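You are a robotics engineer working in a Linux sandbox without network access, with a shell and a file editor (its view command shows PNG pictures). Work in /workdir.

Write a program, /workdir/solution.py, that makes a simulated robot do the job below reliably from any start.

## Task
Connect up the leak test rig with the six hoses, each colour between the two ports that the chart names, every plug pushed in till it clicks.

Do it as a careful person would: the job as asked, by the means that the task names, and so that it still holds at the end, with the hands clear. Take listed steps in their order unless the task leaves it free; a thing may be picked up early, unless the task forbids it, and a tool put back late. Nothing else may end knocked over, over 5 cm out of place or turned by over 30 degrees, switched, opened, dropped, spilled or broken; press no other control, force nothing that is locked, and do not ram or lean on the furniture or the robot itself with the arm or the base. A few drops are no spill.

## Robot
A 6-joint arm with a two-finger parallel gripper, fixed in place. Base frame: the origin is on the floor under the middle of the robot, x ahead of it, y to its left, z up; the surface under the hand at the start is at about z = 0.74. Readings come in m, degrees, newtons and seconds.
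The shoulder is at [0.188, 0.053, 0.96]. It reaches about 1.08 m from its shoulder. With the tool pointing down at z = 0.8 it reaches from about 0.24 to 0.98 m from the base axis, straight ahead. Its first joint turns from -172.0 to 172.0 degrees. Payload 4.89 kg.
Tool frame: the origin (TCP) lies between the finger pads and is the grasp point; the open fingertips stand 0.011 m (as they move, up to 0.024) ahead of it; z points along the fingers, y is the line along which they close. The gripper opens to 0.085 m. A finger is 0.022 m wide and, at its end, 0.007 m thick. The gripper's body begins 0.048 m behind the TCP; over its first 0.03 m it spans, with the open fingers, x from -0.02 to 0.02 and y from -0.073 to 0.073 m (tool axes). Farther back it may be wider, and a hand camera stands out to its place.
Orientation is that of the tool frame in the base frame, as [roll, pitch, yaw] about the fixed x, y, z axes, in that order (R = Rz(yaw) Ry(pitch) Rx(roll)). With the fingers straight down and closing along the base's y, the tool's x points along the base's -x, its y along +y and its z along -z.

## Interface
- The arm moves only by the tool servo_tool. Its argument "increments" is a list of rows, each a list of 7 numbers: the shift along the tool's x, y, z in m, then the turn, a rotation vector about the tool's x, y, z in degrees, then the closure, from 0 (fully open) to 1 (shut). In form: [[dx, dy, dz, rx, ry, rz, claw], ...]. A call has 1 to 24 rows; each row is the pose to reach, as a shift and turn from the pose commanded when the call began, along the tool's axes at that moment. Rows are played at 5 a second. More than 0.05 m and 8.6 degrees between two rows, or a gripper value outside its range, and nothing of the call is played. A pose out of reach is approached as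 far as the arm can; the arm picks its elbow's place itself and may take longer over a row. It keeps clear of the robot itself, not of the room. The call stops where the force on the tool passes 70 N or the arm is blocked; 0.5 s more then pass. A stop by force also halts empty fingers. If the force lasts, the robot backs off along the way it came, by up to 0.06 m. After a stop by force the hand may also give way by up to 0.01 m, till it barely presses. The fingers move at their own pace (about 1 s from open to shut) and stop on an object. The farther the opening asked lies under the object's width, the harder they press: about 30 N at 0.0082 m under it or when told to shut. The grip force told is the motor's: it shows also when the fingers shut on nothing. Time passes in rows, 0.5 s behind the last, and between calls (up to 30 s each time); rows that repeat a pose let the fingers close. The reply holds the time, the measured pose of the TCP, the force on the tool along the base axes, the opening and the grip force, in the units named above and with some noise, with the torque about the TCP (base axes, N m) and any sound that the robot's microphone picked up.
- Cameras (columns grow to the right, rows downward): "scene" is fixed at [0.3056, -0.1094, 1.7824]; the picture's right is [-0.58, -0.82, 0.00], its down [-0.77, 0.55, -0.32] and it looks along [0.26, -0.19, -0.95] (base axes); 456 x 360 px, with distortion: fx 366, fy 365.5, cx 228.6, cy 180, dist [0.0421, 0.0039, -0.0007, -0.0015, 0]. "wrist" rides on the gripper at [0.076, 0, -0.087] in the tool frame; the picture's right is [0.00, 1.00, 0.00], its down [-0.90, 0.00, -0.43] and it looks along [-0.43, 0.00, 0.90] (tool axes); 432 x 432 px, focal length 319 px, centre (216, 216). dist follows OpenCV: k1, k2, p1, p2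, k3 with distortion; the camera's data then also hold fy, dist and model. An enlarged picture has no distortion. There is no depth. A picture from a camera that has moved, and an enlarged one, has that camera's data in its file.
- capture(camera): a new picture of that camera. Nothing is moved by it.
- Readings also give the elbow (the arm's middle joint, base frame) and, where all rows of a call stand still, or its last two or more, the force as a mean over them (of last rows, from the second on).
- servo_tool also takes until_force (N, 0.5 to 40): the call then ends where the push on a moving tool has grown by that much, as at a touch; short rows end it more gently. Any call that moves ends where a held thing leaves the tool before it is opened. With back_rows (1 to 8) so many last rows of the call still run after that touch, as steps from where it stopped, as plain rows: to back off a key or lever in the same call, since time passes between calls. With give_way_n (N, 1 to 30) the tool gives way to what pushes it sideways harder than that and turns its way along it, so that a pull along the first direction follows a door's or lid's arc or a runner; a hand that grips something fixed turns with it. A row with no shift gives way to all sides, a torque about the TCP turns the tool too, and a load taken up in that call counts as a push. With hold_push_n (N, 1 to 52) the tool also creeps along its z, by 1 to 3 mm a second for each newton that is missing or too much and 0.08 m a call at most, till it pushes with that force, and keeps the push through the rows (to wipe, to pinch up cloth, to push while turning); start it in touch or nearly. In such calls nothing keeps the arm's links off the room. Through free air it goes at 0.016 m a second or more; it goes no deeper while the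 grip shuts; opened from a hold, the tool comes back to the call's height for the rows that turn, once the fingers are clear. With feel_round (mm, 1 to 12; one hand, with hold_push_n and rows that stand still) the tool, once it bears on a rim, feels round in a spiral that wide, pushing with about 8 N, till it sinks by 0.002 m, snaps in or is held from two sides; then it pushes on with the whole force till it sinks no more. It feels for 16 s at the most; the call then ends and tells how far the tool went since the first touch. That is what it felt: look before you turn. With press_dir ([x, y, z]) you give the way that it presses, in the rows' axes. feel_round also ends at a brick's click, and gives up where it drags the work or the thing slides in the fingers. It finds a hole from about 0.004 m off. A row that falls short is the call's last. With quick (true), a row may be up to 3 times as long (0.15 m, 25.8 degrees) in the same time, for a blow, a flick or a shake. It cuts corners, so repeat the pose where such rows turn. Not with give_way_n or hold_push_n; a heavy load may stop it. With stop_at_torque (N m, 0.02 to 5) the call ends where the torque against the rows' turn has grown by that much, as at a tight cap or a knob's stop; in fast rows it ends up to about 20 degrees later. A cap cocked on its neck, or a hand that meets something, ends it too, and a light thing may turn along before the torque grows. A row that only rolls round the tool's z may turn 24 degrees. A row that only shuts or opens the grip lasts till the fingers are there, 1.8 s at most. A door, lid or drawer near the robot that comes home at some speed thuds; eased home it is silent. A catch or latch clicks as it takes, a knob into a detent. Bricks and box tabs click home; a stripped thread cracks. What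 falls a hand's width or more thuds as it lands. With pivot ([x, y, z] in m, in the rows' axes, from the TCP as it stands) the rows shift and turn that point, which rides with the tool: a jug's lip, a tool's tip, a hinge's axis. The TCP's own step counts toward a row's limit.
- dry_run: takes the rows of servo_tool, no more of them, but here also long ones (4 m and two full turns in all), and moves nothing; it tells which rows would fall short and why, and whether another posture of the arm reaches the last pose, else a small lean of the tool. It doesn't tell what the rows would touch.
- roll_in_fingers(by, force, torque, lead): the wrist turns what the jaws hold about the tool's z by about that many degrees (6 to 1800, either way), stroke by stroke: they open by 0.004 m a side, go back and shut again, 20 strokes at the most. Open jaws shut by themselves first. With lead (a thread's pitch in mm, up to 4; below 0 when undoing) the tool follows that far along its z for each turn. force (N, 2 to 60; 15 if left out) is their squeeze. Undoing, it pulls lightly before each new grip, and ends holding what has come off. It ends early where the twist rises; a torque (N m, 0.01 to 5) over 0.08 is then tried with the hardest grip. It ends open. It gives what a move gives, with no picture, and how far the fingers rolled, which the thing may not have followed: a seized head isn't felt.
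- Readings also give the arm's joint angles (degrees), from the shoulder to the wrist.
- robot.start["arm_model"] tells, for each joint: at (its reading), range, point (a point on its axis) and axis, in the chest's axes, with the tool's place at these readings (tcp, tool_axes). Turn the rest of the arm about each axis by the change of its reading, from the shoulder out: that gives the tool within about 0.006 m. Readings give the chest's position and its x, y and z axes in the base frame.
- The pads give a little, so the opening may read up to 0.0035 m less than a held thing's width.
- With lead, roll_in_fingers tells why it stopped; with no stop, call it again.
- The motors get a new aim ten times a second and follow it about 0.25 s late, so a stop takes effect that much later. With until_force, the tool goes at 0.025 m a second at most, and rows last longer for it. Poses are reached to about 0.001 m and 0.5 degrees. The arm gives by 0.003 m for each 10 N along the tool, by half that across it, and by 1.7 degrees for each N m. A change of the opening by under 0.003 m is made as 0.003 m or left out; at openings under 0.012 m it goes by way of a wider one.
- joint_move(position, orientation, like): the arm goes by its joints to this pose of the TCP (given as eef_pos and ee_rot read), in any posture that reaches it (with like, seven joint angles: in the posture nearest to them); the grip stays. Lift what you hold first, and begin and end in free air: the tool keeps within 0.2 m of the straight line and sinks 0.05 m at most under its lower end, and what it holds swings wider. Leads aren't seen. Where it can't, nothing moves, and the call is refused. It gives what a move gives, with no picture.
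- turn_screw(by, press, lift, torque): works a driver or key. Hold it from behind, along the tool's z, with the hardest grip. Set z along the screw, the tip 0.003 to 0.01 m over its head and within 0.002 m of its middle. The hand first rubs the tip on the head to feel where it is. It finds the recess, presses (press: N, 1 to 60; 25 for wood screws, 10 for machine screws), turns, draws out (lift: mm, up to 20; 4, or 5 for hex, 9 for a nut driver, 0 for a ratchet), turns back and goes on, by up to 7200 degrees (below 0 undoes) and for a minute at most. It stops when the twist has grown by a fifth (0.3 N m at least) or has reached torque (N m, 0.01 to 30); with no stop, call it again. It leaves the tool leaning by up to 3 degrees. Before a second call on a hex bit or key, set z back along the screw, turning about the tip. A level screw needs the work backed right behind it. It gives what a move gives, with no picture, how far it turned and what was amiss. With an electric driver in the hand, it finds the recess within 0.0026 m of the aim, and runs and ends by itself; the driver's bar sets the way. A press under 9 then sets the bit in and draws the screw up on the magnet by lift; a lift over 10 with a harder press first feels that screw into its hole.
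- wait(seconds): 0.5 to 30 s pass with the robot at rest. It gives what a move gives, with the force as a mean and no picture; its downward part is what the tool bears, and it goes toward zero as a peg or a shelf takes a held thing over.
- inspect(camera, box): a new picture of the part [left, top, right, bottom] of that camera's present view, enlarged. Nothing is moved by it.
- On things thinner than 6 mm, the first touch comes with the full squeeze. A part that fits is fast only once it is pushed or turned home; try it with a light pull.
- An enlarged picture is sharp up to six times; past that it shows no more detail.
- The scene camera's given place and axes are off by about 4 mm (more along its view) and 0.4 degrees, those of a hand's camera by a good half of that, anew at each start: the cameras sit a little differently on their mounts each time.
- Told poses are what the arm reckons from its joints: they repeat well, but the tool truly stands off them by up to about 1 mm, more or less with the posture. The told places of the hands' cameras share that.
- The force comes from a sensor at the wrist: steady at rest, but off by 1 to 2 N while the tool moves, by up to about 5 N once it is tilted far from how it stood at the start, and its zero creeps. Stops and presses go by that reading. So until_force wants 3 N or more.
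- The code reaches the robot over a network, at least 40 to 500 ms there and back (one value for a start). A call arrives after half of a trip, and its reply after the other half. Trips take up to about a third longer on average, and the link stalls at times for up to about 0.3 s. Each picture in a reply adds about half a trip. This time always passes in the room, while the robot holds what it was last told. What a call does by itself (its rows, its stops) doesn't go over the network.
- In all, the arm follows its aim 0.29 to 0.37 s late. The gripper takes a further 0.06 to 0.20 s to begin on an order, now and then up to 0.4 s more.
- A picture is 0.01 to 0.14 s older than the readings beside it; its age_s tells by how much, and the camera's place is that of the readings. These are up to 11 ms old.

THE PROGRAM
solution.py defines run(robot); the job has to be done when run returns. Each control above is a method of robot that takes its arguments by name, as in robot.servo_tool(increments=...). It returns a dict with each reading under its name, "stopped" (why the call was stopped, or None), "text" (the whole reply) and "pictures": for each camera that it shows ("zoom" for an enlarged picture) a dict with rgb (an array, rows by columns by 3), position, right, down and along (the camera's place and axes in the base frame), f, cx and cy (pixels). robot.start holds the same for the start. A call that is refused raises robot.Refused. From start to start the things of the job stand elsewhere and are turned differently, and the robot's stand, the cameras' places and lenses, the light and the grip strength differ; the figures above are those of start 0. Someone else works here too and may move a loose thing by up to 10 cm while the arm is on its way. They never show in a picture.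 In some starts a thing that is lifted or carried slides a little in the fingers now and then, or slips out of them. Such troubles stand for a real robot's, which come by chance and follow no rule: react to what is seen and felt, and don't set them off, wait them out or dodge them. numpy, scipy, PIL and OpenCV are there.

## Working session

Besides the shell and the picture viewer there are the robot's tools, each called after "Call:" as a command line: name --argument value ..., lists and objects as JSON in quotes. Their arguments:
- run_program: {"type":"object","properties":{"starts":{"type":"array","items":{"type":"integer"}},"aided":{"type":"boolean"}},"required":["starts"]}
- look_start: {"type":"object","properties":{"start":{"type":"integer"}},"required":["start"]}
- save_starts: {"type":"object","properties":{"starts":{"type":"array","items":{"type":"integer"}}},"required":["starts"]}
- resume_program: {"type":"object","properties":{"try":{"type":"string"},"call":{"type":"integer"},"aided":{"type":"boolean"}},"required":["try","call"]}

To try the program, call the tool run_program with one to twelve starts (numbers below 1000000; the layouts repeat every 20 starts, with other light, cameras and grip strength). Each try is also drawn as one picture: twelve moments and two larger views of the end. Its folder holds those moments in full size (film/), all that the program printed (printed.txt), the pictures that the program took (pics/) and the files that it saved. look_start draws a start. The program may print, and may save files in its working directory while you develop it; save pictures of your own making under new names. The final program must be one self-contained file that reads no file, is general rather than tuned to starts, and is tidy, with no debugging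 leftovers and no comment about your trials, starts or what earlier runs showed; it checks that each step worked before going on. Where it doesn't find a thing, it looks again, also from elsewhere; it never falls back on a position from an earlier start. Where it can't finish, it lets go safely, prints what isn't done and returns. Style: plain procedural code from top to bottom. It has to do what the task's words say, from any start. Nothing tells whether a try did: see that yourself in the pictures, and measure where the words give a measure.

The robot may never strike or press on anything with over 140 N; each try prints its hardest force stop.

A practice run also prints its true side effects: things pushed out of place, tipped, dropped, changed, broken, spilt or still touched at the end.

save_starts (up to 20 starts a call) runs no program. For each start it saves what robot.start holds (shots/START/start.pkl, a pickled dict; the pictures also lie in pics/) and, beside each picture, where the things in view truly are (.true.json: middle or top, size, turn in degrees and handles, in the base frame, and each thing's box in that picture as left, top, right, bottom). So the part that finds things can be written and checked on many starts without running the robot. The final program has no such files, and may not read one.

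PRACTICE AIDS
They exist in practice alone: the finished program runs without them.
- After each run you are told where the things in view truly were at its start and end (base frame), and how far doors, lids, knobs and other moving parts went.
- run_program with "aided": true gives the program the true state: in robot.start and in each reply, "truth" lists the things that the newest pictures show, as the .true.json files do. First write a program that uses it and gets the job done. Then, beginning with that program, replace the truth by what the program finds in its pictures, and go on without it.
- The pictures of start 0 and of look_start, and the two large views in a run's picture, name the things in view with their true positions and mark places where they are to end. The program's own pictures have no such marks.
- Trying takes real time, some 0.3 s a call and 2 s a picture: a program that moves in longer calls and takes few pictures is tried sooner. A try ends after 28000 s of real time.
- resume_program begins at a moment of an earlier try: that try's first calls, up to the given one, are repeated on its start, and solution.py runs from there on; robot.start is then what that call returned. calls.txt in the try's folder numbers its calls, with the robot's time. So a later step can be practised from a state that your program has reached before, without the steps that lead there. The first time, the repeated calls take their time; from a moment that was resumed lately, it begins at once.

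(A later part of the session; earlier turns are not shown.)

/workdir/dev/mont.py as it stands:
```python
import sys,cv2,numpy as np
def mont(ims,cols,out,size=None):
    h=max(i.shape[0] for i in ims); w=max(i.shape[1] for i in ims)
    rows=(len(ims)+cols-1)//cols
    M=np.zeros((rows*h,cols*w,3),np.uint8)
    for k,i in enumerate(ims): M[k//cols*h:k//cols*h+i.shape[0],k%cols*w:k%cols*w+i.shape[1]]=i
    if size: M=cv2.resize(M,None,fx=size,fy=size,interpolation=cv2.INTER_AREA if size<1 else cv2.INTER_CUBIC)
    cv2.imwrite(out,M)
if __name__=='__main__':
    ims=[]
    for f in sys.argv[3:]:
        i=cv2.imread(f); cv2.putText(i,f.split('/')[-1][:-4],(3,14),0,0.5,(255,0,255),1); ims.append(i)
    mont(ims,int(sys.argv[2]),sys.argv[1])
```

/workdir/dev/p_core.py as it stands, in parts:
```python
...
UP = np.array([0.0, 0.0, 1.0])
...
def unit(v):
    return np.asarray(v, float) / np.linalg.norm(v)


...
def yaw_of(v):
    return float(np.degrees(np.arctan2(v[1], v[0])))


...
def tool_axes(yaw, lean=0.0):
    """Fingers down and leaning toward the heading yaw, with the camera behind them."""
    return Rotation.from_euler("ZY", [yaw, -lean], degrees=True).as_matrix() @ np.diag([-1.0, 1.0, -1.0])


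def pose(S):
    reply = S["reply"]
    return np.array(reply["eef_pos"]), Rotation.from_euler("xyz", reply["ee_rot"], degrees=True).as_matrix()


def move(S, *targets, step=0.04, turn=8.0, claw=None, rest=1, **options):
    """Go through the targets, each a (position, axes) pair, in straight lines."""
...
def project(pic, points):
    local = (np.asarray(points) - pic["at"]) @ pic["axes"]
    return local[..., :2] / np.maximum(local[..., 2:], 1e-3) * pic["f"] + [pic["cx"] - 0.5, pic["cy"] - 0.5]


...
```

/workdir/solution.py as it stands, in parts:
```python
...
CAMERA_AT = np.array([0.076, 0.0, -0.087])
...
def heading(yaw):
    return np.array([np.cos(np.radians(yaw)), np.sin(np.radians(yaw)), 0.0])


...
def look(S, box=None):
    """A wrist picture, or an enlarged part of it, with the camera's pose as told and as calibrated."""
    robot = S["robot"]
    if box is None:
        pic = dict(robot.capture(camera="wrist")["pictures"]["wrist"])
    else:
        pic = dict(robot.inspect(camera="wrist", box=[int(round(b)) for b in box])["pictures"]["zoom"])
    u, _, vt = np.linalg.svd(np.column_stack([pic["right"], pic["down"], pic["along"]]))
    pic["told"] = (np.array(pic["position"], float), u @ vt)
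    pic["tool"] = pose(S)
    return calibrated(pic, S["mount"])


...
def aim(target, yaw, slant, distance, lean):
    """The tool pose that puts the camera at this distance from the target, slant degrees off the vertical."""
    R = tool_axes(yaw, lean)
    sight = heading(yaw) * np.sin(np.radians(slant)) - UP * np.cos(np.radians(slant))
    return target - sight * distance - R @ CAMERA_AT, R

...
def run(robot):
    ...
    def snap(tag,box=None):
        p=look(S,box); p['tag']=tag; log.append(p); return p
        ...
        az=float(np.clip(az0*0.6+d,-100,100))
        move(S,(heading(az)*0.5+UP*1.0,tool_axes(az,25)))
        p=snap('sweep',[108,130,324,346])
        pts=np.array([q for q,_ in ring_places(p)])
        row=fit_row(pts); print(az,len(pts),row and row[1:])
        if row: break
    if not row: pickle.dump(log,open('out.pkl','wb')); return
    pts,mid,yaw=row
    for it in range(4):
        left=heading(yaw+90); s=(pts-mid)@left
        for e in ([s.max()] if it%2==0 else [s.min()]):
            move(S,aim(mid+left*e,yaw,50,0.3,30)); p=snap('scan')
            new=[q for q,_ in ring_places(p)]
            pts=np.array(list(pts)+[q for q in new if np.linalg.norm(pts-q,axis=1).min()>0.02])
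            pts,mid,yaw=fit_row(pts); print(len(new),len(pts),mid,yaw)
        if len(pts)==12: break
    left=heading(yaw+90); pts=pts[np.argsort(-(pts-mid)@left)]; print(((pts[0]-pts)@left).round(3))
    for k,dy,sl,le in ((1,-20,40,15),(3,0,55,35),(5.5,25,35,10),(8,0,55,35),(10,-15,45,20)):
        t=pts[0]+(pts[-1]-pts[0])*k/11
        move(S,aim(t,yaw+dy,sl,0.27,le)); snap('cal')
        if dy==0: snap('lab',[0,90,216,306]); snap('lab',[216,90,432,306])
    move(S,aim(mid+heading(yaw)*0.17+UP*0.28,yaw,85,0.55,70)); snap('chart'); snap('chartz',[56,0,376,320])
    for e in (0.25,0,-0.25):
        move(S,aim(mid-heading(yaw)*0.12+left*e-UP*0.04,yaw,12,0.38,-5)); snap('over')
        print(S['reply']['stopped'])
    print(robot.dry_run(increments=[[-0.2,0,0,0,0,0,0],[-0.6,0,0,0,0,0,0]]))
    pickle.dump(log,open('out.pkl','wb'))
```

```bash
cd /workdir; cat > dev/show.py <<'EOF'
import sys,pickle,cv2
sys.path.insert(0,'/workdir/dev')
from mont import mont
ims=[]
for d in sys.argv[3].split(','):
  for k,p in enumerate(pickle.load(open(f'/workdir/runs/{d}/out.pkl','rb'))):
    if len(sys.argv)>4 and p['tag'] not in sys.argv[4].split(','): continue
    i=p['rgb'][...,::-1].copy(); cv2.putText(i,f"{d[4:]} {k} {p['tag']}",(3,14),0,0.5,(255,0,255),1); ims.append(i)
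mont(ims,int(sys.argv[1]),'/workdir/pics/a.png',float(sys.argv[2]))
EOF
python3 dev/show.py 5 0.8 007_start10
```

```text
(no output)
```

View /workdir/pics/a.png

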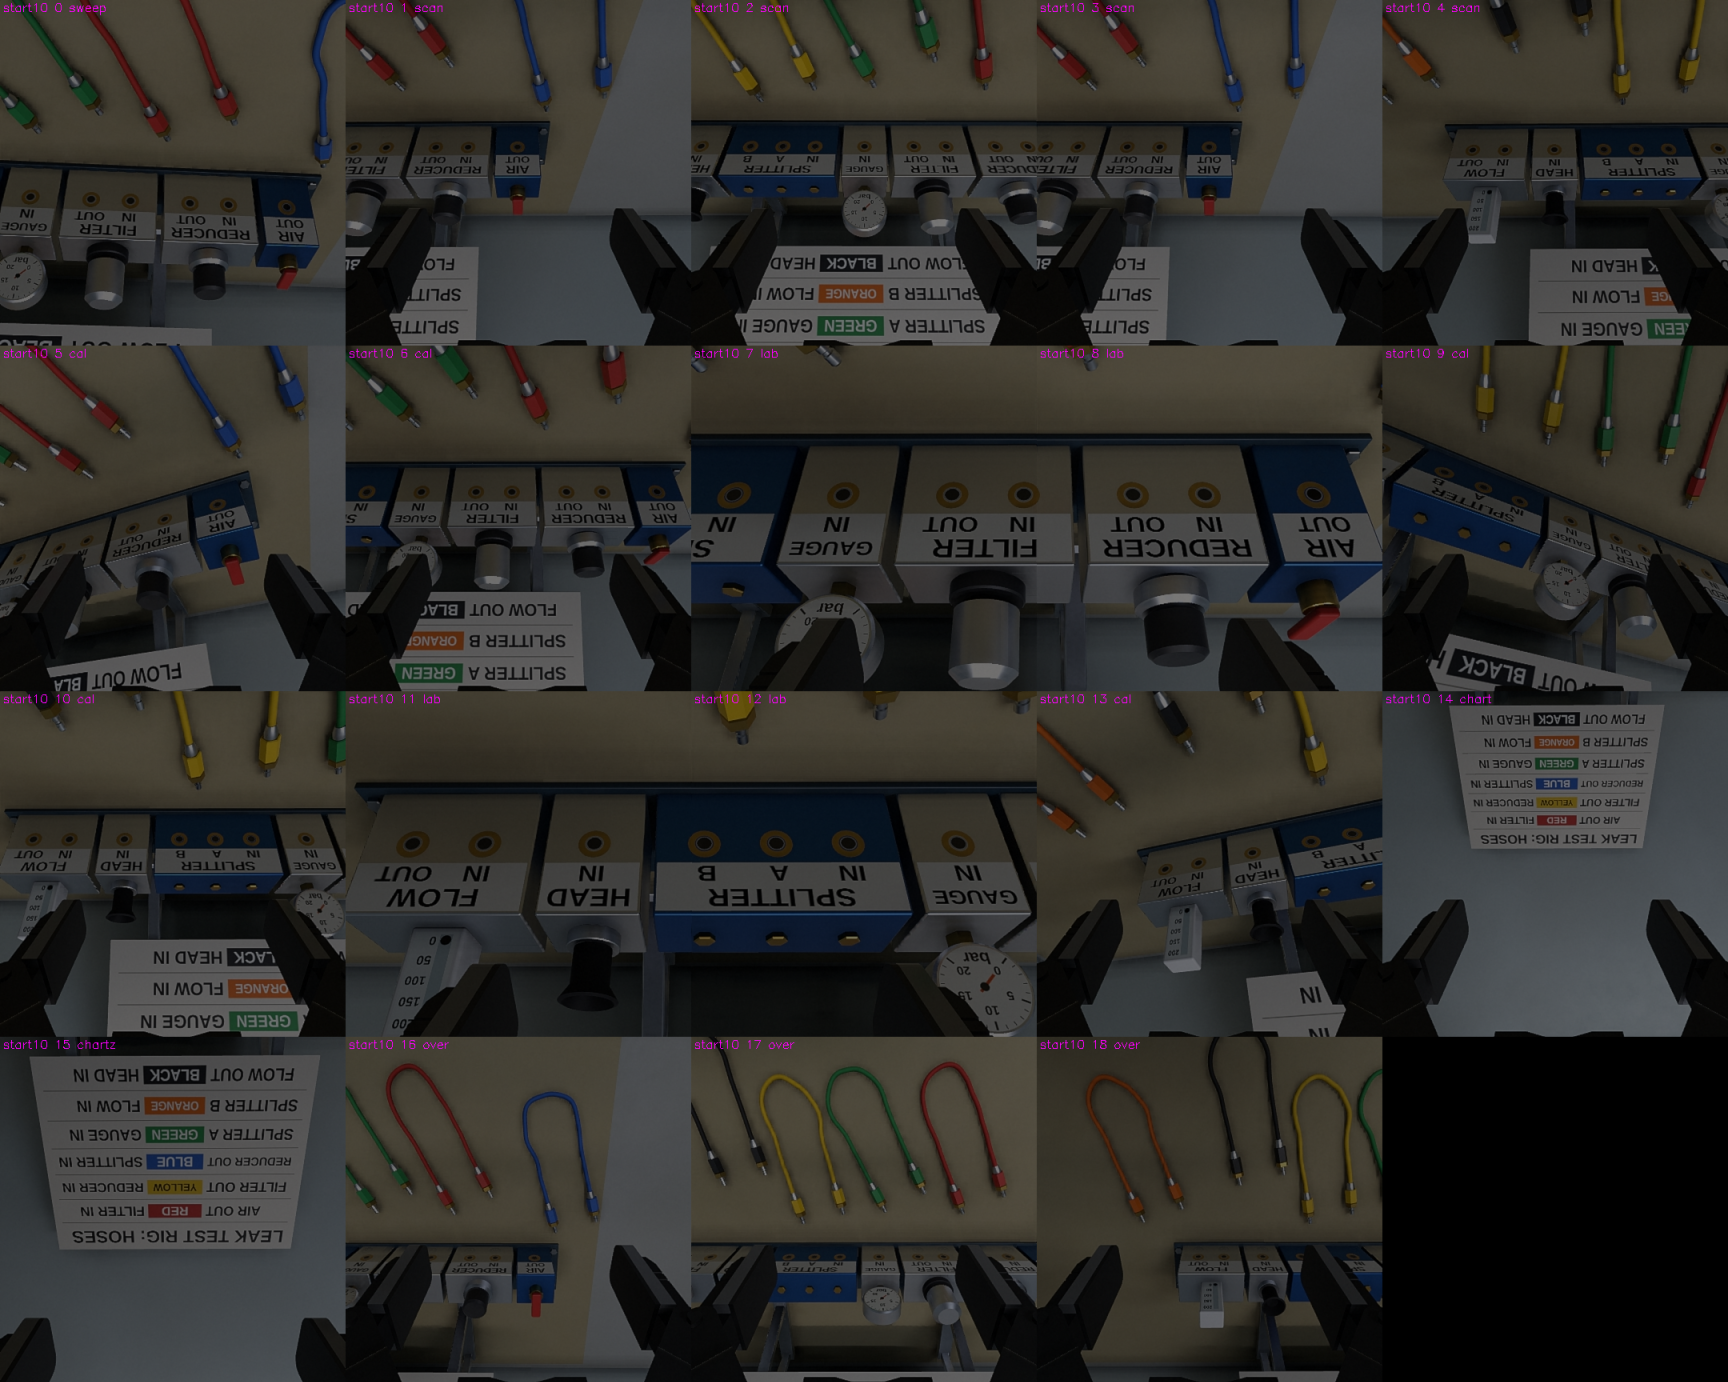

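```bash
cd /workdir; cp solution.py dev/survey_run.py; cat dev/p_core.py > solution.py; cat >> solution.py <<'EOF'

import pickle
def run(robot):
    S={"robot":robot,"reply":robot.start,"claw":0.67,"mount":np.zeros(6)}
    c=robot.start['pictures']['scene']; log=[]
    P=np.array([0.45,0.30,0.95]); az=yaw_of(P-c['position'])
    for yaw in (az+180-360*(az>0),az+90):
        move(S,(P,tool_axes(yaw,0)),rest=3)
        d=P+UP*0.06-c['position']; u=c['cx']+c['f']*(d@c['right'])/(d@c['along']); v=c['cy']+c['f']*(d@c['down'])/(d@c['along'])
        print(u,v)
        z=robot.inspect(camera='scene',box=[int(u-114),max(0,int(v-90)),int(u+114),max(0,int(v-90))+180])['pictures']['zoom']; z['tool']=pose(S); log.append(z)
    pickle.dump(log,open('out.pkl','wb'))
EOF
```

```text
(no output)
```

Call:
run_program --starts '[8]'

```text
start 8: the program ran to its end; ended at 8 s after 4 calls; force stops 0; side effects: none; picture: runs/008_start8/film.png
truly, at the start (base frame, m): red hose middle [0.592, 0.126, 0.746]; red hose plug middle [0.683, 0.183, 0.747], turned -74.0 degrees; red hose plug middle [0.699, 0.143, 0.747], turned -66.0 degrees; yellow hose middle [0.618, -0.064, 0.744]; yellow hose plug middle [0.722, -0.029, 0.747], turned -88.0 degrees; yellow hose plug middle [0.724, -0.093, 0.747], turned -88.0 degrees; blue hose middle [0.511, 0.21, 0.744]; blue hose plug middle [0.609, 0.255, 0.747], turned -82.0 degrees; blue hose plug middle [0.618, 0.21, 0.747], turned -73.0 degrees; green hose middle [0.608, 0.08, 0.746]; green hose plug middle [0.708, 0.043, 0.748], turned -126.0 degrees; green hose plug middle [0.687, 0.009, 0.747], turned -116.0 degrees; orange hose middle [0.508, -0.207, 0.745]; orange hose plug middle [0.615, -0.176, 0.747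], turned -90.0 degrees; orange hose plug middle [0.612, -0.241, 0.748], turned -91.0 degrees; black hose middle [0.623, -0.221, 0.744]
truly, at the end (base frame, m): red hose middle [0.592, 0.126, 0.746]; red hose plug middle [0.683, 0.183, 0.747], turned -74.0 degrees; red hose plug middle [0.699, 0.143, 0.747], turned -66.0 degrees; yellow hose middle [0.618, -0.064, 0.744]; yellow hose plug middle [0.722, -0.029, 0.747], turned -88.0 degrees; yellow hose plug middle [0.724, -0.093, 0.747], turned -88.0 degrees; blue hose middle [0.511, 0.21, 0.744]; blue hose plug middle [0.609, 0.255, 0.747], turned -82.0 degrees; blue hose plug middle [0.618, 0.21, 0.747], turned -73.0 degrees; green hose middle [0.608, 0.08, 0.746]; green hose plug middle [0.708, 0.043, 0.748], turned -126.0 degrees; green hose plug middle [0.687, 0.009, 0.747], turned -116.0 degrees; orange hose middle [0.508, -0.207, 0.745]; orange hose plug middle [0.615, -0.176, 0.747], turned -90.0 degrees; orange hose plug middle [0.612, -0.241, 0.748], turned -91.0 degrees; black hose middle [0.623, -0.221, 0.744]
251.41841972418982 173.6831873458603
251.41841972418982 173.6831873458603
```

```bash
cd /workdir; cat > dev/g.py <<'EOF'
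import pickle,glob,sys; sys.path.insert(0,'dev')
from p_core import *
from mont import mont
L=pickle.load(open(sorted(glob.glob('runs/*start8'))[-1]+'/out.pkl','rb')); ims=[]
for z,ax in zip(L,(1,0)):
    z['at']=z['position']; z['axes']=np.column_stack([z['right'],z['down'],z['along']]); p,R=z['tool']
    a,b=np.meshgrid(np.arange(-0.12,0.12,0.0003),np.arange(-0.18,0.04,0.0003))
    uv=project(z,p+a[...,None]*R[:,ax]+b[...,None]*R[:,2]).astype(np.float32)
    im=cv2.remap(z['rgb'][...,::-1],uv[...,0],uv[...,1],cv2.INTER_CUBIC); im=(255*(im/255.)**0.6).astype(np.uint8)
    for k in range(-12,12,2):
        x=int((k*.01+.12)/.0003); cv2.line(im,(x,0),(x,800),(0,255,255),1); cv2.putText(im,str(k*10),(x,12),0,.4,(0,0,255))
    for k in range(-18,4,2):
        y=int((k*.01+.18)/.0003); cv2.line(im,(0,y),(800,y),(0,255,255),1); cv2.putText(im,str(k*10),(0,y),0,.4,(0,0,255))
    ims.append(im)
mont(ims,2,'pics/a.png')
EOF
python3 dev/g.py
```

```text
(no output)
```

View /workdir/pics/a.png

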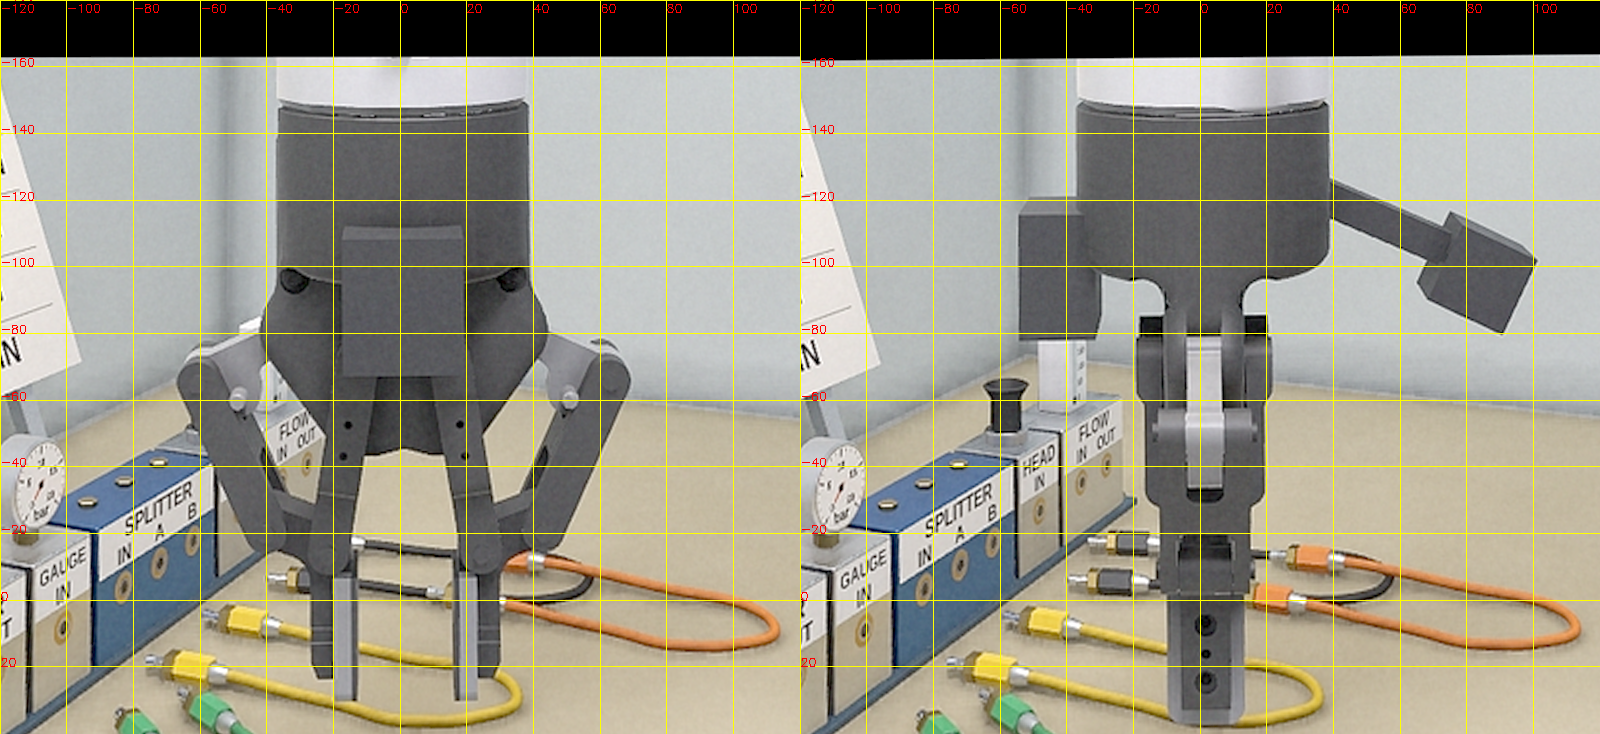

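```bash
cd /workdir; cat > dev/g2.py <<'EOF'
import pickle,glob,sys; sys.path.insert(0,'dev')
from p_core import *
L=pickle.load(open('runs/007_start10/out.pkl','rb'))
def ray(k,x,y):
    p=L[k]; u=x/0.8-(k%5)*432; v=y/0.8-(k//5)*432
    return p['at'],unit(p['axes']@[(u-p['cx'])/p['f'],(v-p['cy'])/p['f'],1])
def tri(*Ls):
    Ls=[ray(*l) for l in Ls]
    A=sum(np.eye(3)-np.outer(d,d) for o,d in Ls); b=sum((np.eye(3)-np.outer(d,d))@o for o,d in Ls); return np.linalg.solve(A,b)
c=tri((1,478,247),(14,1664,705),(16,497,1372)); print('chart bottom left',c)
c2=tri((4,1530,249),(14,1449,706),(13,1219,978)); print('chart bottom right',c2)
o,d=ray(14,1645,848); print('top left',o+d*(c[1]-o[1])/d[1])
print('gauge',tri((2,864,214),(9,1563,581),(17,882,1298)))
print('flow top front',tri((4,1483,236),(13,1181,962),(18,1211,1314)))
for nm,l in (('label top',(7,970,571)),('label bottom',(7,970,512)),('plate',(7,970,446))):
    o,d=ray(*l); print(nm,o+d*(0.816-o[0])/d[0])
EOF
python3 dev/g2.py
```

```text
chart bottom left [0.96775839 0.11311796 0.84730337]
chart bottom right [ 0.9695887  -0.32135147  0.84559625]
top left [1.05347659 0.11311796 1.12927873]
gauge [ 0.83149688 -0.08053575  0.85591295]
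flow top front [ 0.83800221 -0.34692613  0.8762492 ]
label top [ 0.816      -0.00824074  0.82553958]
label bottom [ 0.816      -0.01040879  0.79141488]
plate [ 0.816      -0.01321409  0.7472599 ]
```

```bash
cd /workdir; python3 - <<'EOF'
s=open('dev/survey_run.py').read()
a=s.index("    move(S,aim(mid+heading(yaw)*0.17"); b=s.index("    pickle.dump(log,open('out.pkl','wb'))\n",a)
s=s[:a]+'''    move(S,aim(mid+heading(yaw)*0.19+UP*0.2,yaw,72,0.52,57)); snap('chart',[56,10,376,330])
    T={}
    for e in (0.22,0,-0.22):
        move(S,aim(mid-heading(yaw)*0.12+left*e-UP*0.04,yaw,15,0.42,0)); snap('over')
        for t in TR[0]+robot.start['truth']:
            if 'plug' in t['name']: T[tuple(t['centre'])]=t
    T=list(T.values()); log[0]['all']=T
    def crowd(t): return min(np.linalg.norm(np.subtract(t['centre'],u['centre'])) for u in T if u is not t)-20*(t['centre'][2]-0.747)-0.015*('black' in t['name'])
    T.sort(key=crowd); pick=[]
    for t in T:
        if t['name'] not in [u['name'] for u in pick] and np.linalg.norm(t['centre'][:2])<0.95: pick.append(t)
    S['claw']=0.65
    for t in pick[:3]:
        c=np.array(t['centre']); h=yaw+(t['yaw']+90-yaw+90)%180-90
        for side in (0.08,-0.08,0):
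            if side:
                p,R=aim(c,h,20,0.25,18); p=p+heading(h+90)*side
            else:
                R=tool_axes(h,18); p=c-0.005*heading(h)-R[:,2]*0.02+UP*0.075
            move(S,(p,R)); p,R=pose(S)
            cam=dict(at=p+R@CAMERA_AT,axes=R@np.array([[0,1,0],[-.9018,0,-.432],[-.432,0,.9018]]).T,f=319,cx=216,cy=216)
            u,v=project(cam,c); w=319*0.05/np.linalg.norm(c-cam['at']); u=np.clip(u,w,432-w); v=np.clip(v,w,432-w)
            q=snap('plug',[u-w,v-w,u+w,v+w]); q['true']=t
'''+s[b:]
s=s.replace('''pic = dict(robot.capture(camera="wrist")["pictures"]["wrist"])''','''r=robot.capture(camera="wrist"); TR[0]=r.get("truth",[]); pic = dict(r["pictures"]["wrist"])''').replace("import pickle","import pickle\nTR=[[]]")
s=s.replace("for it in range(4):","for it in range(6):").replace("move(S,aim(mid+left*e,yaw,50,0.3,30))","move(S,aim(mid+left*(e+0.05*np.sign(e)),yaw,50,0.3,30))")
open('solution.py','w').write(s); open('dev/survey_run2.py','w').write(s)
EOF
```

```text
(no output)
```

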